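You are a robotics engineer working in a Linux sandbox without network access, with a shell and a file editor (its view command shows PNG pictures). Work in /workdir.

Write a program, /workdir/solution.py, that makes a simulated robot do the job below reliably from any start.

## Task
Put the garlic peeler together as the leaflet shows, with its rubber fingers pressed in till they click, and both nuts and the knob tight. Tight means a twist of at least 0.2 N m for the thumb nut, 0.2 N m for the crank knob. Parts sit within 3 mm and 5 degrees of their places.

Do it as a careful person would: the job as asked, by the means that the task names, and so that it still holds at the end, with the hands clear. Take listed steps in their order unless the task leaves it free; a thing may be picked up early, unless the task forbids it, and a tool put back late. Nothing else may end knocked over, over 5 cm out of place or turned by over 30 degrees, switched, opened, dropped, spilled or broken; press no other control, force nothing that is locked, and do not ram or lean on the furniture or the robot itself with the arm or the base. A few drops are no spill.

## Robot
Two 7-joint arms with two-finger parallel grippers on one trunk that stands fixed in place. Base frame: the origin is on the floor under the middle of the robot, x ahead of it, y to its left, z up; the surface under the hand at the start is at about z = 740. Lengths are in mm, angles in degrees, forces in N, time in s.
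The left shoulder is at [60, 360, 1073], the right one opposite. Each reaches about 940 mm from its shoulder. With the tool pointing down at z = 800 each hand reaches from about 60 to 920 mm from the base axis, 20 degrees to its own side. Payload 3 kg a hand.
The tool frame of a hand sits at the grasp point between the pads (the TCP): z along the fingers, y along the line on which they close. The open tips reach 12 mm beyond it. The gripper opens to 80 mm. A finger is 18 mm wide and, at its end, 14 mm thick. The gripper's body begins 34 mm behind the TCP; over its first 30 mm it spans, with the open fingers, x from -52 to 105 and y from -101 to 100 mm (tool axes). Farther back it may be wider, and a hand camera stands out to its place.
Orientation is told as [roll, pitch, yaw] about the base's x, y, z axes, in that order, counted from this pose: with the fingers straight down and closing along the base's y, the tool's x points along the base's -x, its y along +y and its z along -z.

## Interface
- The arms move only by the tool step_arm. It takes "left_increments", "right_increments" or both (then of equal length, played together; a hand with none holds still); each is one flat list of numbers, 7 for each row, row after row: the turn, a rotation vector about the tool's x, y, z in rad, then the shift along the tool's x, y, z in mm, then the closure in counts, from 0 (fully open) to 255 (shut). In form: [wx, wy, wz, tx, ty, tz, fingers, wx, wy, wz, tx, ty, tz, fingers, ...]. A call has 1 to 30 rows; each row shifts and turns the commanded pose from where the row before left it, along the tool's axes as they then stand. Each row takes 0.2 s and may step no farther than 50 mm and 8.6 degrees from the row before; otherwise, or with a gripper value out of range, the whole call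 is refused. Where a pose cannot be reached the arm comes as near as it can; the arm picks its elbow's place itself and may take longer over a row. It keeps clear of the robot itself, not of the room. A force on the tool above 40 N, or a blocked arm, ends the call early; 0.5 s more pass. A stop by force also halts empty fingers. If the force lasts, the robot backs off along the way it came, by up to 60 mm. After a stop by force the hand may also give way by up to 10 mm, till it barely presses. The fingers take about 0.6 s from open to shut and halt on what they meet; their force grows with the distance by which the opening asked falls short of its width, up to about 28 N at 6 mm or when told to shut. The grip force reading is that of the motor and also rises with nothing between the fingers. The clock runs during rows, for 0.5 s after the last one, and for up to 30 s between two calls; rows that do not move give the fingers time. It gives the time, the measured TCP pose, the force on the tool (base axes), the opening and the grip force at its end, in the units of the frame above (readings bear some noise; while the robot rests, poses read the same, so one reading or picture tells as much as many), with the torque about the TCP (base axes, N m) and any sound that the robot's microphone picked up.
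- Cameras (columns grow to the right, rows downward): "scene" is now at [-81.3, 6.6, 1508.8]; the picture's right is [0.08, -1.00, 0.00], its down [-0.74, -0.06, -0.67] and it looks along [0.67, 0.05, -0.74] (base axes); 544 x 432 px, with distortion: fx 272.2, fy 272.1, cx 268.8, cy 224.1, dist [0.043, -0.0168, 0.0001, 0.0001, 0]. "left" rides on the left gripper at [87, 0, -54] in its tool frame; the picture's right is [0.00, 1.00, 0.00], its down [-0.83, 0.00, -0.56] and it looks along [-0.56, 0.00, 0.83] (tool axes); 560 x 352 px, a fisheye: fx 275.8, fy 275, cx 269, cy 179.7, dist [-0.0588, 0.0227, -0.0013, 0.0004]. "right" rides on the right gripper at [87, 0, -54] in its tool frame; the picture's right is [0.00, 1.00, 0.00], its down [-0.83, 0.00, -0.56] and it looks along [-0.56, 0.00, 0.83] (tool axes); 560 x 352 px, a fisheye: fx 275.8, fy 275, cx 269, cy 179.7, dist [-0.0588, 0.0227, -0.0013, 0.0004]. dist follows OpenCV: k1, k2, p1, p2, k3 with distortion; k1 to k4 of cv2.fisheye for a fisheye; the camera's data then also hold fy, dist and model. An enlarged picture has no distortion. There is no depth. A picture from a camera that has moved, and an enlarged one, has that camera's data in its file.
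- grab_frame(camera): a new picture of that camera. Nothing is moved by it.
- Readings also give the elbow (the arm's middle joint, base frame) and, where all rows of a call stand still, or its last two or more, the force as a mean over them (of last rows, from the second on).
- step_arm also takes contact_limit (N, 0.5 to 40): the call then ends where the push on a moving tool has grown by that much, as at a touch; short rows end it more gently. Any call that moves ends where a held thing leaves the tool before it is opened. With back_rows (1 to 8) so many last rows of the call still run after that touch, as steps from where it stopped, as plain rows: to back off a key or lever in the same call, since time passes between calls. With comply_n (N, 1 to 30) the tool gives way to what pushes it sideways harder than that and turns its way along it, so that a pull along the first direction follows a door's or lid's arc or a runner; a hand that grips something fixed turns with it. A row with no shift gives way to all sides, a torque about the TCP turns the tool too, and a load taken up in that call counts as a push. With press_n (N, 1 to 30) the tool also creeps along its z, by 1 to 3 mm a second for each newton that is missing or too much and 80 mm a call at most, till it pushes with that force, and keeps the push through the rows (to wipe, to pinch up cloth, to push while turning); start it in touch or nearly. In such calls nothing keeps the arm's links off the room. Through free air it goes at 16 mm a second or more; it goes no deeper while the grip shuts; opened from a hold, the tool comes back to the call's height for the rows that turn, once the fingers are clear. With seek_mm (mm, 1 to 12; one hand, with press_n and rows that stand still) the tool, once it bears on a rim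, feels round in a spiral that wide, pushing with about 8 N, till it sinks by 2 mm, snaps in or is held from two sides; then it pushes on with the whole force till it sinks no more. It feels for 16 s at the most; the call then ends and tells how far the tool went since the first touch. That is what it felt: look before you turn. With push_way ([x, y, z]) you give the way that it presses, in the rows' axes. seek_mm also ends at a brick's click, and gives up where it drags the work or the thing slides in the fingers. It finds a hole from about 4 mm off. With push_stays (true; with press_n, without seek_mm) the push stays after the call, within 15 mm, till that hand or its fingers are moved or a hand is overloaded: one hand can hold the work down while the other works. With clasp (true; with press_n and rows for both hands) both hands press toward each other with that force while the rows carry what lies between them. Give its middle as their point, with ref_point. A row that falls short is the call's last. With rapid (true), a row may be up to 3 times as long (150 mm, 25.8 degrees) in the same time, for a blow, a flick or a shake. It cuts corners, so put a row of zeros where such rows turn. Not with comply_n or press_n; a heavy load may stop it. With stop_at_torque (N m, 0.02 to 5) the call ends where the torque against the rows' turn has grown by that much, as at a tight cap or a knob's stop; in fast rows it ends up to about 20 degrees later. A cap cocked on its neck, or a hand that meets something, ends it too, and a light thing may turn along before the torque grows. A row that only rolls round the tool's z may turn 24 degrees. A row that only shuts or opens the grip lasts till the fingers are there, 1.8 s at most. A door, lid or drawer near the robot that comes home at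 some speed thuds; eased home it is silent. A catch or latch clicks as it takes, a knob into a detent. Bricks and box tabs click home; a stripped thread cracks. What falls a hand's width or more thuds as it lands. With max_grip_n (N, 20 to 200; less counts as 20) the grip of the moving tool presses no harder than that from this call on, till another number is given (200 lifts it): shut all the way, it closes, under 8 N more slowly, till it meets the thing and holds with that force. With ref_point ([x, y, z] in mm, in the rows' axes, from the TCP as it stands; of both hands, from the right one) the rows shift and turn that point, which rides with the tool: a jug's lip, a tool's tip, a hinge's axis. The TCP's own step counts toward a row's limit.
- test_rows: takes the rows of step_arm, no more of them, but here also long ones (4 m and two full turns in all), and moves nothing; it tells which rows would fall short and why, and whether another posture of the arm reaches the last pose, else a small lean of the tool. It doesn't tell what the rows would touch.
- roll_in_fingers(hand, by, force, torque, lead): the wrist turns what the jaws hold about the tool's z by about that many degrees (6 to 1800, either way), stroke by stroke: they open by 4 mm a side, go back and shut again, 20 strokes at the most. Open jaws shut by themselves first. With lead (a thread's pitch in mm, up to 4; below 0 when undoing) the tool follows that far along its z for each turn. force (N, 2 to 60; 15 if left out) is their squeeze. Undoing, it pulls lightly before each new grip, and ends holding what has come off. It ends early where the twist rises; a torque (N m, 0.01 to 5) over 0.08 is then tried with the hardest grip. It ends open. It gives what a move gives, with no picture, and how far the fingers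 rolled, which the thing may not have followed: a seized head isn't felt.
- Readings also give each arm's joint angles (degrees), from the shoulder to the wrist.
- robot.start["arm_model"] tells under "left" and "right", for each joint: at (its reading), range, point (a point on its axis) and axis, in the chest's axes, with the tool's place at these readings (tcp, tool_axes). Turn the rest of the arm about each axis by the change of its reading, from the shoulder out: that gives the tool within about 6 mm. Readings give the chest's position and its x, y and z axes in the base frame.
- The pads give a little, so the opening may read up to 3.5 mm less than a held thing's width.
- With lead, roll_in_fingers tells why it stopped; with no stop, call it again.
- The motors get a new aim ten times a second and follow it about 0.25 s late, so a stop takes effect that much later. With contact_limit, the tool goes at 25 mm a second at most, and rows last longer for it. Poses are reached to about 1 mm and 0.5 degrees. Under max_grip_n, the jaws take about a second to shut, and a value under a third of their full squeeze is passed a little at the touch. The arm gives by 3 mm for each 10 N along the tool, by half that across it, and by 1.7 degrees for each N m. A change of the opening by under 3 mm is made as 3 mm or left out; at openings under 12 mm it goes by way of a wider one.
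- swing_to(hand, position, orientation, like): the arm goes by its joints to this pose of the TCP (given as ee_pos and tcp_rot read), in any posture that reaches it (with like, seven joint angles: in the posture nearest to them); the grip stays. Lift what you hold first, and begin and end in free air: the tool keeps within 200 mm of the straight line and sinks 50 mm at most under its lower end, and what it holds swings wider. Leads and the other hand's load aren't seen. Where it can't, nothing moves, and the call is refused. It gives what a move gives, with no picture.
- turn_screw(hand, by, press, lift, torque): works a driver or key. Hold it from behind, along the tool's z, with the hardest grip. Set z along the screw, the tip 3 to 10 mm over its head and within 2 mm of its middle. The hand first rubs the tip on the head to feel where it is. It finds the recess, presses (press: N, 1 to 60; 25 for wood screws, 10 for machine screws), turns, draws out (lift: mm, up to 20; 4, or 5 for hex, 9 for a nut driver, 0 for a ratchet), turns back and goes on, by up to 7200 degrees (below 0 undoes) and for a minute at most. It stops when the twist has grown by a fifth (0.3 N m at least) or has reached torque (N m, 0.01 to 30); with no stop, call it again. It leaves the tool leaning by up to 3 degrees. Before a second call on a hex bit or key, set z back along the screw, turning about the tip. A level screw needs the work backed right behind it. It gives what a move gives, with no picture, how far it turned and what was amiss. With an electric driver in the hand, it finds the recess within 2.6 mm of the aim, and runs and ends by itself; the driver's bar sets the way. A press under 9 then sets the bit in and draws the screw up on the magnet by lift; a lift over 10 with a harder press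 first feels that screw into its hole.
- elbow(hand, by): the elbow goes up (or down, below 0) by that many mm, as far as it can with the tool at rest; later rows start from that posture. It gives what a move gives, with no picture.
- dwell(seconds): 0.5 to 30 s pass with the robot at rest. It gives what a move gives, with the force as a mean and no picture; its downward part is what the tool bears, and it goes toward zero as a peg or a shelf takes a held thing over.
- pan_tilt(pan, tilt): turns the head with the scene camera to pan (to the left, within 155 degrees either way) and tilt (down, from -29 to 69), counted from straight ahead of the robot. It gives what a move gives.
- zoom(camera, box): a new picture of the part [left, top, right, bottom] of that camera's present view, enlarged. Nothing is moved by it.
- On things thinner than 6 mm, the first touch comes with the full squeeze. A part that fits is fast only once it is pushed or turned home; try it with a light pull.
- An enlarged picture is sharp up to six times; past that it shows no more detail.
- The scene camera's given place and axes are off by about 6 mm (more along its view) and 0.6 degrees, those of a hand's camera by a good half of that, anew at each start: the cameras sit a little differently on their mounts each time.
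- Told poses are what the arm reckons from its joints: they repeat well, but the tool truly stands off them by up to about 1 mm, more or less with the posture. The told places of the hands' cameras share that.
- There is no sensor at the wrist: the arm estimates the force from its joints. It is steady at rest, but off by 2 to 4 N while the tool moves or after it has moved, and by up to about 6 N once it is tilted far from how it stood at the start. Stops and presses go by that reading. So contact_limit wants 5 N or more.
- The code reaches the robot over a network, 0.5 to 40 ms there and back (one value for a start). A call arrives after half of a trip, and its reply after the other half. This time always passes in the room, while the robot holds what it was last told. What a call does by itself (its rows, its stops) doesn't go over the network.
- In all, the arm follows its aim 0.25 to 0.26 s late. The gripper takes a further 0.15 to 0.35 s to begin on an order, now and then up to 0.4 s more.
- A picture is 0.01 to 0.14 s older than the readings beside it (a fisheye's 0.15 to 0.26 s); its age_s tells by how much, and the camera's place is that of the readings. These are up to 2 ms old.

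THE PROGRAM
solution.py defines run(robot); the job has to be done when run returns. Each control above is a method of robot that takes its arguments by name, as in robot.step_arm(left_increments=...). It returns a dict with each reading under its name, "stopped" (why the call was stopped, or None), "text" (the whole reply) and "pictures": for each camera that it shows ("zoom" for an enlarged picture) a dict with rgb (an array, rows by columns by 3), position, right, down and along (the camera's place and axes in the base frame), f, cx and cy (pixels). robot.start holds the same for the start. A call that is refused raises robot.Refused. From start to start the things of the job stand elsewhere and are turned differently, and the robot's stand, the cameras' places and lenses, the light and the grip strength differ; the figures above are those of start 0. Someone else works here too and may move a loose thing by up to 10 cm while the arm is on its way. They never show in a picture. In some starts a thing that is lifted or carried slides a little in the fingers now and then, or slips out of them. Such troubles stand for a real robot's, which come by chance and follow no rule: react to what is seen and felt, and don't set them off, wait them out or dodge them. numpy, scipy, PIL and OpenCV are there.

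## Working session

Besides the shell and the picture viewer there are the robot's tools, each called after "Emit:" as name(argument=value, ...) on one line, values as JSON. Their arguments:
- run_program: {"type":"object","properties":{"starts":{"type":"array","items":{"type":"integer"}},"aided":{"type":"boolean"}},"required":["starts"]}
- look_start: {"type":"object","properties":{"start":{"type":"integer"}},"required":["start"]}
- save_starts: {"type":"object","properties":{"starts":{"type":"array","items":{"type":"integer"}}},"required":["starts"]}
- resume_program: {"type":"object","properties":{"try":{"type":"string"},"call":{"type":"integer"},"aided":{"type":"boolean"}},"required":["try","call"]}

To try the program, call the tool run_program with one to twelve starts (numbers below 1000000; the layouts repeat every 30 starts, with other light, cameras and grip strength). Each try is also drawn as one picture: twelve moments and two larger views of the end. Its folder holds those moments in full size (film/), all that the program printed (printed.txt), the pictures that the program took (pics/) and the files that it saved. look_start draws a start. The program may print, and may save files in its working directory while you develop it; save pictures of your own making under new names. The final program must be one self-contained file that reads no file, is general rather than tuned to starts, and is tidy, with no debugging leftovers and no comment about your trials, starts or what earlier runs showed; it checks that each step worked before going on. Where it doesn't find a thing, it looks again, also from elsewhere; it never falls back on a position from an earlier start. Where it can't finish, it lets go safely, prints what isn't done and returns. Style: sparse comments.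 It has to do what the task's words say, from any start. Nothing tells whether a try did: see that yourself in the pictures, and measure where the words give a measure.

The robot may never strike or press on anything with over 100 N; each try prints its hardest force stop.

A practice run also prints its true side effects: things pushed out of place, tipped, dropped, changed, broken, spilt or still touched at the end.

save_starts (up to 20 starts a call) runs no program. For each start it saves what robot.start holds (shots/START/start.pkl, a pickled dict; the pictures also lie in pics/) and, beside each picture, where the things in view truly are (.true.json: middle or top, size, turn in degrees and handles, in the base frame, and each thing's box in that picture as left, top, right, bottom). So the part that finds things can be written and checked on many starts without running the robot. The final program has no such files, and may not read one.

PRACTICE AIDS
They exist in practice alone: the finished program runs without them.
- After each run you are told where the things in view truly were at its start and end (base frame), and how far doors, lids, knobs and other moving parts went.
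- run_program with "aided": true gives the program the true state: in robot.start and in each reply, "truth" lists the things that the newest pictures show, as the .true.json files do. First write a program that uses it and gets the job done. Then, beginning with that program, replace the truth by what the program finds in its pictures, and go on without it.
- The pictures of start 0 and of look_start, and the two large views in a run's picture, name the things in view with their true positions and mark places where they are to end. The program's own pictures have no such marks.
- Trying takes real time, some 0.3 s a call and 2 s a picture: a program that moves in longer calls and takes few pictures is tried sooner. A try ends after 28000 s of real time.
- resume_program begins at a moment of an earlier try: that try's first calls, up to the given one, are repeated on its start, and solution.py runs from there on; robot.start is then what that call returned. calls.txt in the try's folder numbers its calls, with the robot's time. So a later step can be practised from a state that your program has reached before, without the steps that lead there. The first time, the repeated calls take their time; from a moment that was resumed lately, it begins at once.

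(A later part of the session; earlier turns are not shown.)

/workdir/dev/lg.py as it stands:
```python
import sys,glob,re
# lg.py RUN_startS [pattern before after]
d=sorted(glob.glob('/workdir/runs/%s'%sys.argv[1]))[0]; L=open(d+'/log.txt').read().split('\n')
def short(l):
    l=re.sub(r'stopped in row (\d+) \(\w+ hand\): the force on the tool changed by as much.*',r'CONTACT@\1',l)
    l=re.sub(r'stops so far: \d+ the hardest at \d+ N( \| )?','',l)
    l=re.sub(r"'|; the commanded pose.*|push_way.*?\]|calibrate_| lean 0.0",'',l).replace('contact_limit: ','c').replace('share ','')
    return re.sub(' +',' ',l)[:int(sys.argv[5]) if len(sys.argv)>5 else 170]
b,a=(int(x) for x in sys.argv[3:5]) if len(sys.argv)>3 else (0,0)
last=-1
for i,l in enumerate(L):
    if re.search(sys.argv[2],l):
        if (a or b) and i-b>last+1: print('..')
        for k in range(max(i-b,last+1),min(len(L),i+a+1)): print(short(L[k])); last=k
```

Emit:
run_program(starts=[49,60,62,63,65,66,68,69,70,71,72,73], aided=true)

```text
start 49: the program ran to its end; ended at 2212 s after 943 calls; force stops 0; side effects: none; picture: runs/037_start49/film.png
truly, at the start (base frame, mm): peeler base middle [590.0, 111.0, 798.0], turned -93.0 degrees; skin pan middle [594.0, 354.0, 751.0], turned 96.0 degrees; peeler rotor middle [384.0, 274.0, 757.0], turned -108.0 degrees; drive shaft middle [378.0, -238.0, 790.0], turned -90.0 degrees; peeling drum middle [606.0, -209.0, 776.0], turned -156.0 degrees; bearing bar middle [450.0, 50.0, 757.0], turned -88.0 degrees; brass bush middle [341.0, 444.0, 749.0], turned 140.0 degrees; peeler crank middle [444.0, 389.0, 764.0], turned -176.0 degrees; rubber finger middle [464.0, -147.0, 747.0], turned -172.0 degrees; rubber finger middle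 [386.0, 11.0, 747.0], turned 68.0 degrees; rubber finger middle [298.0, -182.0, 747.0], turned 36.0 degrees; rubber finger middle [329.0, -5.0, 747.0], turned -42.0 degrees; rubber finger middle [326.0, -259.0, 747.0], turned -74.0 degrees; rubber finger middle [396.0, -329.0, 747.0], turned 65.0 degrees; thumb nut middle [327.0, -50.0, 748.0], turned -150.0 degrees; thumb nut middle [369.0, 142.0, 748.0], turned -70.0 degrees
truly, at the end (base frame, mm): peeler base middle [642.0, 164.0, 798.0], turned -59.0 degrees; skin pan middle [642.0, 163.0, 766.0], turned 89.0 degrees; peeler rotor middle [643.0, 164.0, 782.0], turned 48.0 degrees; peeling drum middle [642.0, 163.0, 794.0], turned 95.0 degrees; bearing bar middle [643.0, 164.0, 837.0], turned -59.0 degrees; brass bush middle [642.0, 164.0, 841.0], turned 77.0 degrees; peeler crank middle [627.0, 193.0, 874.0], turned 117.0 degrees; rubber finger middle [670.0, 194.0, 787.0], turned 64.0 degrees; rubber finger middle [603.0, 172.0, 787.0], turned 140.0 degrees; rubber finger middle [656.0, 125.0, 787.0], turned -27.0 degrees; rubber finger middle [630.0, 203.0, 787.0], turned -131.0 degrees; thumb nut middle [592.0, 248.0, 850.0], turned -140.0 degrees; thumb nut middle [693.0, 80.0, 850.0], turned -137.0 degrees; crank knob middle [642.0, 165.0, 872.0], turned 76.0 degrees
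Trouble: the base is not where it was
Trouble: the drum slipped out of the fingers
Trouble: the drum is not where it was
Trouble: the bar slipped out of the fingers
Trouble: the bush does not go in
all done, real 3256

start 60: the program ran to its end; ended at 1792 s after 759 calls; force stops 0; side effects: none; picture: runs/037_start60/film.png
truly, at the start (base frame, mm): peeler base middle [712.0, 97.0, 798.0], turned -83.0 degrees; skin pan middle [811.0, 340.0, 751.0], turned -99.0 degrees; peeler rotor middle [472.0, 275.0, 757.0], turned -104.0 degrees; drive shaft middle [490.0, -247.0, 790.0], turned -90.0 degrees; peeling drum middle [667.0, -199.0, 776.0], turned -91.0 degrees; bearing bar middle [579.0, 18.0, 757.0], turned -83.0 degrees; brass bush middle [433.0, 160.0, 749.0], turned 70.0 degrees; peeler crank middle [467.0, 447.0, 764.0], turned -112.0 degrees; rubber finger middle [439.0, -323.0, 747.0], turned 146.0 degrees; rubber finger middle [436.0, -175.0, 747.0], turned -114.0 degrees; rubber finger middle [417.0, -119.0, 747.0], turned -59.0 degrees; rubber finger middle [430.0, 75.0, 747.0], turned 100.0 degrees; rubber finger middle [468.0, -51.0, 747.0], turned -46.0 degrees; rubber finger middle [559.0, -151.0, 747.0], turned -143.0 degrees; thumb nut middle [413.0, -39.0, 748.0], turned 113.0 degrees; thumb nut middle [709.0, -78.0, 748.0], turned 127.0 degrees
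truly, at the end (base frame, mm): peeler base middle [710.0, 96.0, 798.0], turned -83.0 degrees; skin pan middle [710.0, 96.0, 766.0], turned -108.0 degrees; peeler rotor middle [710.0, 96.0, 782.0], turned -105.0 degrees; drive shaft middle [710.0, 96.0, 830.0], turned -44.0 degrees; peeling drum middle [711.0, 95.0, 794.0], turned -32.0 degrees; bearing bar middle [710.0, 96.0, 837.0], turned -83.0 degrees; brass bush middle [710.0, 96.0, 841.0], turned 77.0 degrees; peeler crank middle [706.0, 63.0, 874.0], turned -98.0 degrees; rubber finger middle [720.0, 136.0, 787.0], turned -50.0 degrees; rubber finger middle [670.0, 85.0, 787.0], turned -9.0 degrees; rubber finger middle [700.0, 57.0, 787.0], turned 31.0 degrees; rubber finger middle [749.0, 107.0, 787.0], turned -132.0 degrees; rubber finger middle [739.0, 68.0, 787.0], turned -75.0 degrees; rubber finger middle [681.0, 125.0, 787.0], turned -23.0 degrees; thumb nut middle [699.0, 193.0, 850.0], turned 104.0 degrees; thumb nut middle [721.0, -1.0, 850.0], turned 123.0 degrees
Trouble: the finger could not be gripped
all done, real 2665

start 62: the program ran to its end; ended at 2109 s after 867 calls; force stops 1, the hardest at 40 N; side effects: none; picture: runs/037_start62/film.png
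truly, at the start (base frame, mm): peeler base middle [698.0, 56.0, 798.0], turned 96.0 degrees; skin pan middle [689.0, 339.0, 751.0], turned 68.0 degrees; peeler rotor middle [495.0, 260.0, 757.0], turned -90.0 degrees; drive shaft middle [484.0, -220.0, 790.0], turned -92.0 degrees; peeling drum middle [673.0, -175.0, 776.0], turned -90.0 degrees; bearing bar middle [562.0, 65.0, 757.0], turned -92.0 degrees; brass bush middle [465.0, 12.0, 749.0], turned -16.0 degrees; peeler crank middle [483.0, 433.0, 764.0], turned 157.0 degrees; rubber finger middle [402.0, -267.0, 747.0], turned -14.0 degrees; rubber finger middle [463.0, 76.0, 747.0], turned 136.0 degrees; rubber finger middle [579.0, -226.0, 747.0], turned 78.0 degrees; rubber finger middle [452.0, -300.0, 747.0], turned -144.0 degrees; rubber finger middle [397.0, 110.0, 747.0], turned -161.0 degrees; rubber finger middle [684.0, -283.0, 747.0], turned -69.0 degrees; thumb nut middle [412.0, -204.0, 748.0], turned -80.0 degrees; thumb nut middle [408.0, 158.0, 748.0], turned -38.0 degrees
truly, at the end (base frame, mm): peeler base middle [669.0, 79.0, 798.0], turned 80.0 degrees; skin pan middle [669.0, 80.0, 766.0], turned 154.0 degrees; peeler rotor middle [669.0, 80.0, 782.0], turned 9.0 degrees; drive shaft middle [669.0, 79.0, 830.0], turned 67.0 degrees; peeling drum middle [669.0, 79.0, 794.0], turned -23.0 degrees; bearing bar middle [669.0, 80.0, 837.0], turned 80.0 degrees; brass bush middle [669.0, 79.0, 841.0], turned 3.0 degrees; peeler crank middle [659.0, 48.0, 874.0], turned -107.0 degrees; rubber finger middle [643.0, 112.0, 787.0], turned -17.0 degrees; rubber finger middle [695.0, 48.0, 787.0], turned -121.0 degrees; rubber finger middle [683.0, 118.0, 787.0], turned -142.0 degrees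; rubber finger middle [709.0, 86.0, 787.0], turned -21.0 degrees; rubber finger middle [654.0, 41.0, 787.0], turned 111.0 degrees; thumb nut middle [686.0, 176.0, 850.0], turned -154.0 degrees; thumb nut middle [651.0, -17.0, 850.0], turned -139.0 degrees; crank knob middle [669.0, 79.0, 872.0], turned 170.0 degrees
Trouble: the left arm was stopped on its way
all done, real 3086

start 63: the program ran to its end; ended at 1995 s after 855 calls; force stops 0; side effects: none; picture: runs/037_start63/film.png
truly, at the start (base frame, mm): peeler base middle [604.0, 160.0, 798.0], turned -108.0 degrees; skin pan middle [570.0, 385.0, 751.0], turned -90.0 degrees; peeler rotor middle [404.0, 390.0, 757.0], turned -81.0 degrees; drive shaft middle [390.0, -147.0, 790.0], turned -90.0 degrees; peeling drum middle [613.0, -144.0, 776.0], turned -143.0 degrees; bearing bar middle [445.0, 160.0, 757.0], turned -84.0 degrees; brass bush middle [301.0, 320.0, 749.0], turned 124.0 degrees; peeler crank middle [654.0, 526.0, 764.0], turned 7.0 degrees; rubber finger middle [476.0, -69.0, 747.0], turned -59.0 degrees; rubber finger middle [323.0, -86.0, 747.0], turned -61.0 degrees; rubber finger middle [673.0, 0.0, 747.0], turned -92.0 degrees; rubber finger middle [366.0, 200.0, 747.0], turned -44.0 degrees; rubber finger middle [477.0, -138.0, 747.0], turned -30.0 degrees; rubber finger middle [306.0, 39.0, 747.0], turned 105.0 degrees; thumb nut middle [302.0, 219.0, 748.0], turned 142.0 degrees; thumb nut middle [371.0, 259.0, 748.0], turned 110.0 degrees
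truly, at the end (base frame, mm): peeler base middle [604.0, 160.0, 798.0], turned -108.0 degrees; skin pan middle [603.0, 160.0, 766.0], turned -156.0 degrees; peeler rotor middle [604.0, 160.0, 782.0], turned 4.0 degrees; drive shaft middle [604.0, 160.0, 830.0], turned 64.0 degrees; peeling drum middle [602.0, 161.0, 794.0], turned -44.0 degrees; bearing bar middle [603.0, 160.0, 837.0], turned -108.0 degrees; brass bush middle [604.0, 160.0, 841.0], turned 62.0 degrees; peeler crank middle [614.0, 191.0, 874.0], turned 70.0 degrees; rubber finger middle [563.0, 157.0, 787.0], turned -2.0 degrees; rubber finger middle [645.0, 163.0, 787.0], turned -131.0 degrees; rubber finger middle [627.0, 126.0, 787.0], turned -39.0 degrees; rubber finger middle [586.0, 123.0, 787.0], turned -72.0 degrees; rubber finger middle [622.0, 197.0, 787.0], turned -149.0 degrees; rubber finger middle [581.0, 194.0, 787.0], turned -25.0 degrees; thumb nut middle [573.0, 67.0, 850.0], turned -96.0 degrees; thumb nut middle [634.0, 253.0, 850.0], turned -23.0 degrees
Trouble: the right arm falls short
Trouble: the bar is not where it was
all done, real 3038

start 65: the program ran to its end; ended at 1933 s after 815 calls; force stops 0; side effects: none; picture: runs/037_start65/film.png
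truly, at the start (base frame, mm): peeler base middle [701.0, 109.0, 798.0], turned -96.0 degrees; skin pan middle [683.0, 394.0, 751.0], turned 131.0 degrees; peeler rotor middle [489.0, 340.0, 757.0], turned -97.0 degrees; drive shaft middle [490.0, -197.0, 790.0], turned -90.0 degrees; peeling drum middle [770.0, -119.0, 776.0], turned -6.0 degrees; bearing bar middle [548.0, 114.0, 757.0], turned -91.0 degrees; brass bush middle [490.0, 102.0, 749.0], turned -79.0 degrees; peeler crank middle [467.0, 493.0, 764.0], turned 63.0 degrees; rubber finger middle [556.0, -231.0, 747.0], turned 17.0 degrees; rubber finger middle [608.0, -41.0, 747.0], turned 104.0 degrees; rubber finger middle [414.0, -120.0, 747.0], turned 24.0 degrees; rubber finger middle [387.0, 79.0, 747.0], turned 99.0 degrees; rubber finger middle [473.0, -284.0, 747.0], turned 93.0 degrees; rubber finger middle [454.0, 59.0, 747.0], turned 173.0 degrees; thumb nut middle [652.0, -223.0, 748.0], turned 0.0 degrees; thumb nut middle [427.0, -3.0, 748.0], turned -161.0 degrees
truly, at the end (base frame, mm): peeler base middle [700.0, 109.0, 798.0], turned -96.0 degrees; skin pan middle [701.0, 109.0, 766.0], turned 59.0 degrees; peeler rotor middle [700.0, 109.0, 782.0], turned -171.0 degrees; drive shaft middle [701.0, 109.0, 830.0], turned -111.0 degrees; peeling drum middle [701.0, 109.0, 794.0], turned 44.0 degrees; bearing bar middle [701.0, 108.0, 837.0], turned -96.0 degrees; brass bush middle [701.0, 108.0, 841.0], turned -127.0 degrees; peeler crank middle [693.0, 76.0, 874.0], turned -105.0 degrees; rubber finger middle [715.0, 148.0, 787.0], turned -142.0 degrees; rubber finger middle [674.0, 141.0, 787.0], turned -13.0 degrees; rubber finger middle [660.0, 103.0, 787.0], turned -24.0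 degrees; rubber finger middle [726.0, 77.0, 787.0], turned 148.0 degrees; rubber finger middle [686.0, 71.0, 787.0], turned -140.0 degrees; rubber finger middle [741.0, 116.0, 787.0], turned -125.0 degrees; thumb nut middle [689.0, 12.0, 850.0], turned -16.0 degrees; thumb nut middle [711.0, 206.0, 850.0], turned -148.0 degrees
Trouble: the bar does not go in
Trouble: the nut is not where it was
all done, real 3006

start 66: the program ran to its end; ended at 2114 s after 874 calls; force stops 0; side effects: none; picture: runs/037_start66/film.png
truly, at the start (base frame, mm): peeler base middle [693.0, 66.0, 798.0], turned -104.0 degrees; skin pan middle [723.0, 332.0, 751.0], turned -97.0 degrees; peeler rotor middle [505.0, 267.0, 757.0], turned 169.0 degrees; drive shaft middle [490.0, -247.0, 790.0], turned -90.0 degrees; peeling drum middle [712.0, -164.0, 776.0], turned -72.0 degrees; bearing bar middle [563.0, 50.0, 757.0], turned -90.0 degrees; brass bush middle [478.0, -52.0, 749.0], turned -159.0 degrees; peeler crank middle [608.0, 501.0, 764.0], turned -139.0 degrees; rubber finger middle [541.0, -272.0, 747.0], turned -132.0 degrees; rubber finger middle [412.0, -188.0, 747.0], turned 139.0 degrees; rubber finger middle [596.0, -321.0, 747.0], turned 89.0 degrees; rubber finger middle [648.0, -292.0, 747.0], turned 96.0 degrees; rubber finger middle [423.0, -39.0, 747.0], turned -105.0 degrees; rubber finger middle [558.0, -174.0, 747.0], turned 74.0 degrees; thumb nut middle [497.0, 2.0, 748.0], turned 60.0 degrees; thumb nut middle [500.0, 105.0, 748.0], turned -174.0 degrees
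truly, at the end (base frame, mm): peeler base middle [693.0, 66.0, 798.0], turned -104.0 degrees; skin pan middle [693.0, 67.0, 766.0], turned -166.0 degrees; peeler rotor middle [693.0, 67.0, 782.0], turned -57.0 degrees; drive shaft middle [693.0, 66.0, 830.0], turned 124.0 degrees; peeling drum middle [693.0, 67.0, 794.0], turned -11.0 degrees; bearing bar middle [693.0, 67.0, 837.0], turned 76.0 degrees; brass bush middle [693.0, 67.0, 841.0], turned 168.0 degrees; peeler crank middle [682.0, 36.0, 874.0], turned -110.0 degrees; rubber finger middle [733.0, 69.0, 787.0], turned -161.0 degrees; rubber finger middle [711.0, 103.0, 787.0], turned -175.0 degrees; rubber finger middle [652.0, 64.0, 787.0], turned 34.0 degrees; rubber finger middle [670.0, 101.0, 787.0], turned 91.0 degrees; rubber finger middle [674.0, 30.0, 787.0], turned -85.0 degrees; rubber finger middle [715.0, 32.0, 787.0], turned -98.0 degrees; thumb nut middle [669.0, -29.0, 850.0], turned 85.0 degrees; thumb nut middle [717.0, 161.0, 850.0], turned 97.0 degrees
Trouble: the crank slipped out of the fingers
Trouble: the crank slipped out of the fingers
all done, real 3138

start 68: the program ran to its end; ended at 1834 s after 798 calls; force stops 2, the hardest at 40 N; side effects: none; picture: runs/037_start68/film.png
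truly, at the start (base frame, mm): peeler base middle [712.0, 94.0, 798.0], turned -92.0 degrees; skin pan middle [714.0, 388.0, 751.0], turned 154.0 degrees; peeler rotor middle [474.0, 347.0, 757.0], turned 12.0 degrees; drive shaft middle [500.0, -190.0, 790.0], turned -88.0 degrees; peeling drum middle [682.0, -166.0, 776.0], turned -88.0 degrees; bearing bar middle [576.0, 94.0, 757.0], turned -92.0 degrees; brass bush middle [418.0, 210.0, 749.0], turned 46.0 degrees; peeler crank middle [465.0, 471.0, 764.0], turned -175.0 degrees; rubber finger middle [616.0, 253.0, 747.0], turned -167.0 degrees; rubber finger middle [500.0, 18.0, 747.0], turned 145.0 degrees; rubber finger middle [443.0, -122.0, 747.0], turned -112.0 degrees; rubber finger middle [556.0, -150.0, 747.0], turned -40.0 degrees; rubber finger middle [389.0, -79.0, 747.0], turned 134.0 degrees; rubber finger middle [416.0, -29.0, 747.0], turned -105.0 degrees; thumb nut middle [486.0, 166.0, 748.0], turned 169.0 degrees; thumb nut middle [429.0, 34.0, 748.0], turned 126.0 degrees
truly, at the end (base frame, mm): peeler base middle [739.0, 142.0, 798.0], turned -71.0 degrees; skin pan middle [740.0, 142.0, 766.0], turned -170.0 degrees; peeler rotor middle [739.0, 142.0, 782.0], turned -33.0 degrees; drive shaft middle [739.0, 142.0, 830.0], turned -33.0 degrees; peeling drum middle [739.0, 141.0, 794.0], turned -33.0 degrees; bearing bar middle [739.0, 142.0, 837.0], turned -71.0 degrees; brass bush middle [740.0, 142.0, 841.0], turned 55.0 degrees; peeler crank middle [741.0, 109.0, 874.0], turned -87.0 degrees; rubber finger middle [737.0, 101.0, 787.0], turned -134.0 degrees; rubber finger middle [774.0, 120.0, 787.0], turned -62.0 degrees; rubber finger middle [703.0, 123.0, 787.0], turned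 38.0 degrees; rubber finger middle [705.0, 164.0, 787.0], turned -74.0 degrees; rubber finger middle [776.0, 161.0, 787.0], turned -109.0 degrees; rubber finger middle [741.0, 183.0, 787.0], turned -55.0 degrees; thumb nut middle [770.0, 49.0, 850.0], turned 163.0 degrees; thumb nut middle [708.0, 235.0, 850.0], turned 161.0 degrees
Trouble: the left arm was stopped on its way
Trouble: the pan is not where it was
all done, real 2822

start 69: the program ran to its end; ended at 1964 s after 805 calls; force stops 0; side effects: none; picture: runs/037_start69/film.png
truly, at the start (base frame, mm): peeler base middle [593.0, 144.0, 798.0], turned -99.0 degrees; skin pan middle [599.0, 462.0, 751.0], turned 88.0 degrees; peeler rotor middle [369.0, 378.0, 757.0], turned -130.0 degrees; drive shaft middle [390.0, -147.0, 790.0], turned -90.0 degrees; peeling drum middle [598.0, -93.0, 776.0], turned -95.0 degrees; bearing bar middle [455.0, 137.0, 757.0], turned -92.0 degrees; brass bush middle [596.0, 337.0, 749.0], turned -101.0 degrees; peeler crank middle [396.0, 513.0, 764.0], turned -151.0 degrees; rubber finger middle [339.0, -208.0, 747.0], turned -80.0 degrees; rubber finger middle [300.0, -58.0, 747.0], turned -142.0 degrees; rubber finger middle [375.0, 55.0, 747.0], turned 102.0 degrees; rubber finger middle [477.0, -46.0, 747.0], turned 110.0 degrees; rubber finger middle [433.0, -195.0, 747.0], turned -126.0 degrees; rubber finger middle [313.0, -149.0, 747.0], turned 71.0 degrees; thumb nut middle [506.0, 340.0, 748.0], turned 98.0 degrees; thumb nut middle [319.0, 66.0, 748.0], turned -122.0 degrees
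truly, at the end (base frame, mm): peeler base middle [592.0, 143.0, 798.0], turned -99.0 degrees; skin pan middle [592.0, 143.0, 766.0], turned -32.0 degrees; peeler rotor middle [592.0, 143.0, 782.0], turned 70.0 degrees; drive shaft middle [591.0, 143.0, 830.0], turned -168.0 degrees; peeling drum middle [593.0, 143.0, 794.0], turned -65.0 degrees; bearing bar middle [592.0, 143.0, 837.0], turned -99.0 degrees; brass bush middle [592.0, 143.0, 841.0], turned -142.0 degrees; peeler crank middle [598.0, 175.0, 874.0], turned 78.0 degrees; rubber finger middle [619.0, 112.0, 787.0], turned -21.0 degrees; rubber finger middle [552.0, 136.0, 787.0], turned -20.0 degrees; rubber finger middle [578.0, 104.0, 787.0], turned 105.0 degrees; rubber finger middle [606.0, 182.0, 787.0], turned -90.0 degrees; rubber finger middle [632.0, 150.0, 787.0], turned 29.0 degrees; rubber finger middle [566.0, 174.0, 787.0], turned 160.0 degrees; thumb nut middle [607.0, 240.0, 850.0], turned 47.0 degrees; thumb nut middle [576.0, 46.0, 850.0], turned -178.0 degrees
Trouble: the finger is not where it was
Trouble: the bar is not where it was
all done, real 2977

start 70: the program ran to its end; ended at 1737 s after 887 calls; force stops 0; side effects: peeler finger on the floor; picture: runs/037_start70/film.png
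truly, at the start (base frame, mm): peeler base middle [633.0, 147.0, 798.0], turned -95.0 degrees; skin pan middle [665.0, 378.0, 751.0], turned 11.0 degrees; peeler rotor middle [425.0, 400.0, 757.0], turned 109.0 degrees; drive shaft middle [440.0, -147.0, 790.0], turned -90.0 degrees; peeling drum middle [694.0, -194.0, 776.0], turned 50.0 degrees; bearing bar middle [508.0, 144.0, 757.0], turned -94.0 degrees; brass bush middle [432.0, 194.0, 749.0], turned -127.0 degrees; peeler crank middle [505.0, 551.0, 764.0], turned -124.0 degrees; rubber finger middle [393.0, -185.0, 747.0], turned -83.0 degrees; rubber finger middle [497.0, -88.0, 747.0], turned 38.0 degrees; rubber finger middle [380.0, 26.0, 747.0], turned 107.0 degrees; rubber finger middle [503.0, -234.0, 747.0], turned 155.0 degrees; rubber finger middle [419.0, -242.0, 747.0], turned 17.0 degrees; rubber finger middle [342.0, -10.0, 747.0], turned 173.0 degrees; thumb nut middle [444.0, 258.0, 748.0], turned -152.0 degrees; thumb nut middle [540.0, 416.0, 748.0], turned -133.0 degrees
truly, at the end (base frame, mm): peeler base middle [634.0, 150.0, 798.0], turned -96.0 degrees; skin pan middle [633.0, 150.0, 766.0], turned -14.0 degrees; peeler rotor middle [634.0, 150.0, 782.0], turned 81.0 degrees; drive shaft middle [540.0, -2.0, 784.0], turned -120.0 degrees; peeling drum middle [694.0, -194.0, 776.0], turned 50.0 degrees; bearing bar middle [508.0, 144.0, 757.0], turned -94.0 degrees; brass bush middle [432.0, 194.0, 749.0], turned -127.0 degrees; peeler crank middle [505.0, 551.0, 764.0], turned -124.0 degrees; rubber finger middle [627.0, 109.0, 787.0], turned 47.0 degrees; rubber finger middle [602.0, 176.0, 787.0], turned 102.0 degrees; rubber finger middle [640.0, 190.0, 787.0], turned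 -62.0 degrees; rubber finger middle [672.0, 165.0, 787.0], turned -126.0 degrees; rubber finger middle [259.0, -166.0, 7.0], turned -127.0 degrees; rubber finger middle [666.0, 124.0, 787.0], turned 92.0 degrees; thumb nut middle [444.0, 258.0, 748.0], turned -152.0 degrees; thumb nut middle [540.0, 416.0, 748.0], turned -133.0 degrees
Trouble: the pan slipped out of the fingers
Trouble: the finger slipped out of the fingers
Trouble: a finger is not to be seen
Trouble: a finger is not to be seen
Trouble: a finger is not to be seen
Trouble: a finger is not to be seen
Trouble: a finger is not to be seen
Trouble: a finger is not to be seen
Trouble: a finger is not to be seen
Trouble: a finger is not to be seen
Trouble: a finger is not to be seen
Trouble: a finger is not to be seen
Trouble: a finger is not to be seen
Trouble: a finger is not to be seen
step 7 Traceback (most recent call last):
  File "solution.py", line 2039, in run
    job.persist(_traced(job.fit),STEPS[i])
    ~~~~~~~~~~~^^^^^^^^^^^^^^^^^^^^^^^^^^^
  File "solution.py", line 1898, in persist
    raise Trouble('giving up')
<run_path>.Trouble: giving up

start 71: the program ran to its end; ended at 1908 s after 804 calls; force stops 2, the hardest at 51 N; side effects: none; picture: runs/037_start71/film.png
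truly, at the start (base frame, mm): peeler base middle [630.0, 108.0, 798.0], turned -96.0 degrees; skin pan middle [615.0, 402.0, 751.0], turned -146.0 degrees; peeler rotor middle [379.0, 345.0, 757.0], turned 71.0 degrees; drive shaft middle [390.0, -197.0, 790.0], turned -90.0 degrees; peeling drum middle [605.0, -224.0, 776.0], turned 82.0 degrees; bearing bar middle [487.0, 67.0, 757.0], turned -88.0 degrees; brass bush middle [303.0, 134.0, 749.0], turned 101.0 degrees; peeler crank middle [442.0, 474.0, 764.0], turned -2.0 degrees; rubber finger middle [329.0, -128.0, 747.0], turned 102.0 degrees; rubber finger middle [414.0, -242.0, 747.0], turned -145.0 degrees; rubber finger middle [538.0, -55.0, 747.0], turned -104.0 degrees; rubber finger middle [295.0, -212.0, 747.0], turned 70.0 degrees; rubber finger middle [424.0, -283.0, 747.0], turned -144.0 degrees; rubber finger middle [320.0, -42.0, 747.0], turned 157.0 degrees; thumb nut middle [364.0, 225.0, 748.0], turned -156.0 degrees; thumb nut middle [498.0, 224.0, 748.0], turned 4.0 degrees
truly, at the end (base frame, mm): peeler base middle [637.0, 136.0, 798.0], turned -89.0 degrees; skin pan middle [636.0, 135.0, 766.0], turned 147.0 degrees; peeler rotor middle [636.0, 136.0, 782.0], turned -41.0 degrees; drive shaft middle [637.0, 136.0, 830.0], turned -101.0 degrees; peeling drum middle [636.0, 135.0, 794.0], turned 154.0 degrees; bearing bar middle [637.0, 136.0, 837.0], turned -89.0 degrees; brass bush middle [637.0, 136.0, 841.0], turned 68.0 degrees; peeler crank middle [635.0, 103.0, 874.0], turned -95.0 degrees; rubber finger middle [644.0, 176.0, 787.0], turned 60.0 degrees; rubber finger middle [668.0, 109.0, 787.0], turned -9.0 degrees; rubber finger middle [598.0, 122.0, 787.0], turned -120.0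 degrees; thumb nut middle [638.0, 38.0, 850.0], turned 175.0 degrees; thumb nut middle [635.0, 234.0, 850.0], turned -78.0 degrees; crank knob middle [637.0, 135.0, 872.0], turned -175.0 degrees
Trouble: the left arm was stopped on its way
all done, real 2926

start 72: the program ran to its end; ended at 2177 s after 893 calls; force stops 0; side effects: none; picture: runs/037_start72/film.png
truly, at the start (base frame, mm): peeler base middle [607.0, 39.0, 798.0], turned -76.0 degrees; skin pan middle [724.0, 309.0, 751.0], turned 76.0 degrees; peeler rotor middle [355.0, 173.0, 757.0], turned -179.0 degrees; drive shaft middle [390.0, -297.0, 790.0], turned -90.0 degrees; peeling drum middle [601.0, -353.0, 776.0], turned -21.0 degrees; bearing bar middle [471.0, 7.0, 757.0], turned -92.0 degrees; brass bush middle [533.0, -177.0, 749.0], turned -35.0 degrees; peeler crank middle [410.0, 389.0, 764.0], turned -80.0 degrees; rubber finger middle [322.0, 65.0, 747.0], turned 13.0 degrees; rubber finger middle [486.0, -334.0, 747.0], turned -180.0 degrees; rubber finger middle [303.0, -95.0, 747.0], turned 166.0 degrees; rubber finger middle [454.0, -382.0, 747.0], turned 65.0 degrees; rubber finger middle [441.0, -308.0, 747.0], turned 77.0 degrees; rubber finger middle [352.0, -356.0, 747.0], turned 35.0 degrees; thumb nut middle [462.0, 246.0, 748.0], turned -37.0 degrees; thumb nut middle [589.0, -144.0, 748.0], turned 124.0 degrees
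truly, at the end (base frame, mm): peeler base middle [607.0, 39.0, 798.0], turned -76.0 degrees; skin pan middle [607.0, 39.0, 766.0], turned 79.0 degrees; peeler rotor middle [606.0, 39.0, 782.0], turned -88.0 degrees; drive shaft middle [607.0, 39.0, 830.0], turned 92.0 degrees; peeling drum middle [607.0, 39.0, 794.0], turned 73.0 degrees; bearing bar middle [607.0, 39.0, 837.0], turned -76.0 degrees; brass bush middle [607.0, 39.0, 841.0], turned -29.0 degrees; peeler crank middle [612.0, 6.0, 874.0], turned -82.0 degrees; rubber finger middle [605.0, 80.0, 787.0], turned -43.0 degrees; rubber finger middle [572.0, 17.0, 787.0], turned -7.0 degrees; rubber finger middle [570.0, 58.0, 787.0], turned -42.0 degrees; rubber finger middle [641.0, 61.0, 787.0], turned 2.0 degrees; rubber finger middle [608.0, -2.0, 787.0], turned -104.0 degrees; rubber finger middle [643.0, 20.0, 787.0], turned -10.0 degrees; thumb nut middle [582.0, 134.0, 850.0], turned -54.0 degrees; thumb nut middle [631.0, -56.0, 850.0], turned 115.0 degrees
Trouble: the pan is not where it was
Trouble: the crank slipped out of the fingers
all done, real 3344

start 73: the program ran to its end; ended at 1807 s after 752 calls; force stops 0; side effects: none; picture: runs/037_start73/film.png
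truly, at the start (base frame, mm): peeler base middle [577.0, 37.0, 798.0], turned -93.0 degrees; skin pan middle [548.0, 337.0, 751.0], turned -84.0 degrees; peeler rotor middle [342.0, 298.0, 757.0], turned -82.0 degrees; drive shaft middle [382.0, -241.0, 790.0], turned -86.0 degrees; peeling drum middle [552.0, -179.0, 776.0], turned 91.0 degrees; bearing bar middle [389.0, 57.0, 757.0], turned -92.0 degrees; brass bush middle [320.0, 89.0, 749.0], turned 11.0 degrees; peeler crank middle [412.0, 469.0, 764.0], turned 19.0 degrees; rubber finger middle [276.0, 24.0, 747.0], turned 120.0 degrees; rubber finger middle [275.0, -94.0, 747.0], turned 153.0 degrees; rubber finger middle [266.0, -279.0, 747.0], turned 167.0 degrees; rubber finger middle [241.0, -29.0, 747.0], turned 107.0 degrees; rubber finger middle [371.0, -321.0, 747.0], turned -46.0 degrees; rubber finger middle [282.0, -59.0, 747.0], turned 167.0 degrees; thumb nut middle [591.0, 220.0, 748.0], turned 100.0 degrees; thumb nut middle [294.0, 158.0, 748.0], turned -175.0 degrees
truly, at the end (base frame, mm): peeler base middle [575.0, 37.0, 798.0], turned -93.0 degrees; skin pan middle [576.0, 37.0, 766.0], turned -137.0 degrees; peeler rotor middle [575.0, 38.0, 782.0], turned 137.0 degrees; peeling drum middle [576.0, 36.0, 794.0], turned 123.0 degrees; bearing bar middle [575.0, 37.0, 837.0], turned -93.0 degrees; brass bush middle [575.0, 37.0, 841.0], turned 40.0 degrees; peeler crank middle [573.0, 4.0, 874.0], turned -95.0 degrees; rubber finger middle [584.0, 78.0, 787.0], turned -167.0 degrees; thumb nut middle [581.0, 135.0, 850.0], turned 98.0 degrees; thumb nut middle [570.0, -60.0, 850.0], turned 130.0 degrees; crank knob middle [575.0, 36.0, 872.0], turned 131.0 degrees
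Trouble: the finger is not where it was
all done, real 2725
```

```bash
cd /workdir; for s in 62 68 71; do echo "=== $s"; python dev/lg.py 037_start$s 'was stopped on its way' 14 8 210 | head -40; done
```

```text
=== 62
..
 calib left misfit 0.17 [ 0.31 -1.52 5.27] [-0.34 0.16 0.24] [493.8 260.6 739.7] yaw -30.1
 [9] l spot base 0.90 d[-19.1 5.6 -0.6] r[-0. 0. -0.1] -> [697.3 56.9 739.4] yaw 95.7
 [10] r spot block 0.99 d[-15.8 9.3 3.6] r[-0.1 0.2 0.3] -> [ 484.4 -155.3 743.7] yaw -91.6 lean 0.2
 [11] r spot block 1.00 d[ 0.9 -1.2 4.3] r[-0.1 -0.1 0.1] -> [ 485.3 -156.5 744.3] yaw -91.5 lean 0.2
 [12] r spot block 0.99 d[-1.5 -2.3 3.7] r[-0.1 -0.2 -0.1] -> [ 483.9 -158.9 743.7] yaw -91.6 lean 0.2
 [13] r spot block 1.00 d[ 3.8 -0.4 3.8] r[ 0.3 -0.1 0. ] -> [ 487.7 -159.2 743.8] yaw -91.6 lean 0.3
 calib right misfit 0.15 [-0.65 -0.43 4.7 ] [-0.05 -0.02 0.42] [ 486.1 -157.1 739.7] yaw -91.9
 calib scene misfit 0.89 [-9.99 8.01 -1.83] [-0.24 0.2 -0.16] [510.2 257. 740. ] yaw -30.1
 > things [(leaflet, [838, 118]), (base, [697, 57]), (bar, [562, 65]), (rails, [562, 65]), (block, [486, -158]), (shaft, [484, -220]), (rotor, [494, 261]), (pan, [688, 338]), (drum, [675, -176]), (finger, [575,
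== step 0 pan call 31 t 64 real 88
 [14] l spot boss 0.97 d[ 0.3 -0.1 0.3] r[ 0. 0. -0.] -> [697.6 56.8 740.3] yaw 95.7
 TRUTH {name: peeler base, centre: [670.0, 79.0, 798.0], yaw: 80.0, tilt: 0, foot_top_z: [740.0, 856.0]}
 #36 t82 l p[688.2 187.8 851.2] e[30.0 -156.0 0.9] F[0 6 0] w14.1 stopped in row 7 (left hand): the force on the tool passed its limit at 40 N (the readings are from after the stop)
 travel failed: goal [599. -2. 850. -3. -17. -52.] at [651. -15. 851. -1. -17. -32.] joints [10.7, 30.7, 3.9, 116.1, -18.0, 17.7, -62.3] strain 1.52
 !! Trouble(the left arm was stopped on its way) travel:984 < _trav:2046 < measure:1389 < take:1402 < fetch:1639 < fit:1836
Trouble: the left arm was stopped on its way
 #39 t90 dwell r {seconds: 0.5} p[251.3 -700.8 1099.1] e[1.3 -0.8 -0.9] F[1 0 0] w80.0 
 > things [(leaflet, [838, 97]), (base, [670, 79]), (bar, [562, 65]), (rails, [562, 65]), (block, [486, -158]), (shaft, [484, -220]), (rotor, [494, 261]), (pan, [688, 338]), (drum, [675, -176]), (finger, [575, 
 [15] l spot boss 0.96 d[-2.1 0.7 -0. ] r[ 0. 0. -0.] -> [668. 79.9 740. ] yaw 80.0
 [16] l spot pan 0.86 d[-0.1 1.7 -0.1] r[ 0. 0. -0.] -> [687.6 339.7 739.9] yaw 5.4
 [17] l spot pan 0.78 d[0. 0.1 0.1] r[ 0. 0. -0.] -> [687.6 339.8 740. ] yaw -39.6
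 both 0.81 d[-0. -0.1 -0.1] -> [687.6 339.7 739.9] yaw -39.6
 #54 t115 l {c9} p[736.2 397.9 760.3] e[0.4 -0.1 0.1] F[-2 1 1] w14.1 
 > grasp pan [688. 340. 740.] w3.8/1.5 cost 0.0 gap 23.4
=== 68
..
 calib left misfit 0.12 [ 3.08 1.31 -2.22] [-0.3 0.38 -0.15] [473.6 347.2 740.1] yaw 12.4
 [9] l spot base 0.80 d[ 0.3 -8.2 0.1] r[-0. 0. 0.9] -> [710.8 94.8 740. ] yaw 88.2
 [10] r spot block 0.99 d[-0.1 -9.9 -1.6] r[0.5 0.3 0.3] -> [ 496.4 -127.2 738.4] yaw -87.9 lean 0.6
 [11] r spot block 1.00 d[ 0.7 -1.5 -0.5] r[-0.1 0.3 -0. ] -> [ 497. -128.7 739.5] yaw -88.0 lean 0.4
 [12] r spot block 1.00 d[ 1.4 -0.4 -1.3] r[-0.5 0.4 0.1] -> [ 498.3 -129.2 738.7] yaw -87.9 lean 0.7
 [13] r spot block 0.99 d[ 1.7 2.5 -1.4] r[-0.5 -0.3 -0. ] -> [ 500.1 -126.9 738.6] yaw -87.9 lean 0.6
 calib right misfit 0.15 [ 1.03 -0.86 -0.02] [-0.62 0. -0.3 ] [ 498.3 -127. 739.8] yaw -87.7
 calib scene misfit 0.61 [ 2.17 -5.02 -6.32] [-0.31 0.38 -0.39] [476.8 355.2 740. ] yaw 11.9
 > things [(leaflet, [808, 16]), (base, [711, 95]), (bar, [575, 94]), (rails, [575, 94]), (block, [498, -127]), (shaft, [500, -189]), (rotor, [474, 347]), (pan, [711, 387]), (drum, [683, -165]), (finger, [451, 
== step 0 pan call 32 t 65 real 85
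 [14] l spot boss 0.98 d[-0.4 0.2 0.7] r[-0. 0. 0.] -> [710.4 95. 740.7] yaw 88.2
 TRUTH {name: peeler base, centre: [743.0, 133.0, 798.0], yaw: -71.0, tilt: 0, foot_top_z: [740.0, 856.0]}
 #35 t80 l p[708.7 209.6 852.1] e[23.6 -162.5 1.7] F[0 0 1] w13.8 stopped in row 6 (left hand): the force on the tool passed its limit at 40 N (the readings are from after the stop)
 travel failed: goal [625. 1. 850. 9. -15. -15.] at [666. -13. 852. 4. -17. -17.] joints [21.2, 32.7, -8.1, 112.4, -9.4, 20.3, -51.6] strain 1.50
 !! Trouble(the left arm was stopped on its way) travel:984 < _trav:2046 < measure:1389 < take:1402 < fetch:1639 < fit:1836
Trouble: the left arm was stopped on its way
 TRUTH {name: peeler base, centre: [740.0, 142.0, 798.0], yaw: -71.0, tilt: 0, foot_top_z: [740.0, 856.0]}
 #36 t81 l p[704.3 219.8 856.8] e[454.3 -480.2 -243.2] F[0 1 0] w13.8 stopped in row 2 (left hand): the force on the tool passed its limit at 40 N (the readings are from after the stop)
 travel failed: goal [ 389. 61. 1100. 0. -0. 14.] at [659. -12. 857. 3. -17. -16.] joints [20.2, 31.2, -7.9, 114.2, -8.8, 19.6, -51.2] strain 1.52
 #38 t86 swing_to l {hand: left position: [250 700 1100] orientation: [0 0 30] like: [-35 -32 -23 143 -12 67 -20]} p[249.2 699.5 1100.2] e[-455.1 479.7 80.2] F[0 0 2] w13.8 [-35 -32 -23 143 -13 67 -19] 
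 #40 t88 dwell r {seconds: 0.5} p[249.2 -698.6 1100.0] e[-0.8 1.4 0.0] F[1 1 0] w80.0 
 > things [(leaflet, [857, 4]), (base, [738, 142]), (bar, [575, 94]), (rails, [575, 94]), (block, [498, -127]), (shaft, [500, -189]), (rotor, [474, 347]), (pan, [711, 387]), (drum, [683, -166]), (finger, [451, 
 [15] l spot boss 0.98 d[0.7 0.3 0.9] r[-0. 0. 0.] -> [738.6 142.8 740.7] yaw 108.6
 [16] l spot pan 0.85 d[1.4 1.5 0.2] r[0. 0. 0.] -> [712.8 388.5 740.2] yaw 3.1
=== 71
..
 calib left misfit 0.19 [-1.88 1.4 4.21] [ 0.01 0. -0.31] [379.7 343.9 739.7] yaw 10.8
 [5] l spot base 0.83 d[-0.5 -5.1 -0.4] r[0. 0. 1.] -> [630.2 107.1 739.5] yaw 84.2
 [6] r spot block 1.00 d[-2.7 -4.7 0.7] r[-0.2 0. 1. ] -> [ 385.9 -133.5 740.7] yaw -89.6 lean 0.2
 [7] r spot block 0.99 d[ 0.4 -3.3 2.3] r[ 0.1 -0. -0. ] -> [ 386.3 -136.8 742.3] yaw -89.6 lean 0.1
 [8] r spot block 1.00 d[ 0.6 -1.8 1.7] r[-0.1 0. -0. ] -> [ 386.8 -138.5 741.7] yaw -89.6 lean 0.1
 [9] r spot block 1.00 d[5.1 0.5 0.9] r[-0.1 0.1 0. ] -> [ 391.9 -138.1 740.9] yaw -89.5 lean 0.1
 calib right misfit 0.13 [-0.24 2.39 3.08] [-0. -0.12 0.31] [ 388.9 -135.8 739.6] yaw -89.9
 calib scene misfit 0.50 [ 3.3 3.25 -2.78] [ 0.17 0.16 -0.38] [382.4 350.6 740. ] yaw 10.2
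 > things [(leaflet, [751, 53]), (base, [630, 107]), (bar, [486, 67]), (rails, [486, 67]), (block, [389, -136]), (shaft, [389, -198]), (rotor, [379, 344]), (pan, [615, 401]), (drum, [604, -225]), (finger, [545,
== step 0 pan call 32 t 64 real 74
 [10] l spot boss 0.97 d[-0.4 0.6 0.1] r[-0. 0. -0.] -> [629.8 107.7 740.1] yaw 84.2
 TRUTH {name: peeler base, centre: [636.0, 122.0, 798.0], yaw: -92.0, tilt: 0, foot_top_z: [740.0, 856.0]}
 #35 t79 l p[621.5 203.2 850.1] e[32.2 -182.6 -0.1] F[1 -1 -1] w14.4 stopped in row 6 (left hand): the force on the tool passed its limit at 51 N (the readings are from after the stop)
 travel failed: goal [530. 3. 850. 9. -14. -14.] at [583. -16. 850. 3. -16. -18.] joints [34.3, 23.8, -17.6, 130.3, -2.8, 12.5, -57.3] strain 1.50
 !! Trouble(the left arm was stopped on its way) travel:984 < _trav:2046 < measure:1389 < take:1402 < fetch:1639 < fit:1836
Trouble: the left arm was stopped on its way
 TRUTH {name: peeler base, centre: [638.0, 136.0, 798.0], yaw: -89.0, tilt: 0, foot_top_z: [740.0, 856.0]}
 #36 t80 l p[618.8 214.1 853.9] e[368.8 -485.9 -246.1] F[1 -1 0] w14.4 stopped in row 2 (left hand): the force on the tool passed its limit at 40 N (the readings are from after the stop)
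 travel failed: goal [ 390. 61. 1100. 0. -0. 14.] at [578. -15. 854. 2. -16. -18.] joints [33.0, 22.6, -17.3, 131.4, -2.1, 12.7, -57.4] strain 1.52
 #38 t85 swing_to l {hand: left position: [250 700 1100] orientation: [0 0 30] like: [-35 -32 -23 143 -12 67 -20]} p[249.7 699.6 1100.0] e[-369.1 485.5 80.0] F[2 0 1] w14.4 [-35 -32 -23 143 -13 67 -20] 
 #40 t87 dwell r {seconds: 0.5} p[250.7 -700.8 1099.2] e[0.7 -0.8 -0.8] F[0 1 0] w79.9 
 > things [(leaflet, [753, 50]), (base, [638, 135]), (bar, [486, 67]), (rails, [486, 67]), (block, [389, -136]), (shaft, [388, -198]), (rotor, [379, 344]), (pan, [615, 401]), (drum, [604, -225]), (finger, [544,
 [11] l spot boss 0.99 d[-0.5 0.9 -0.1] r[-0. -0. -0.] -> [637.7 136. 739.9] yaw 90.9
 [12] l spot pan 0.88 d[-0.4 -0.1 -0.2] r[-0. 0. 0.] -> [614.7 400.9 739.9] yaw 4.5
```

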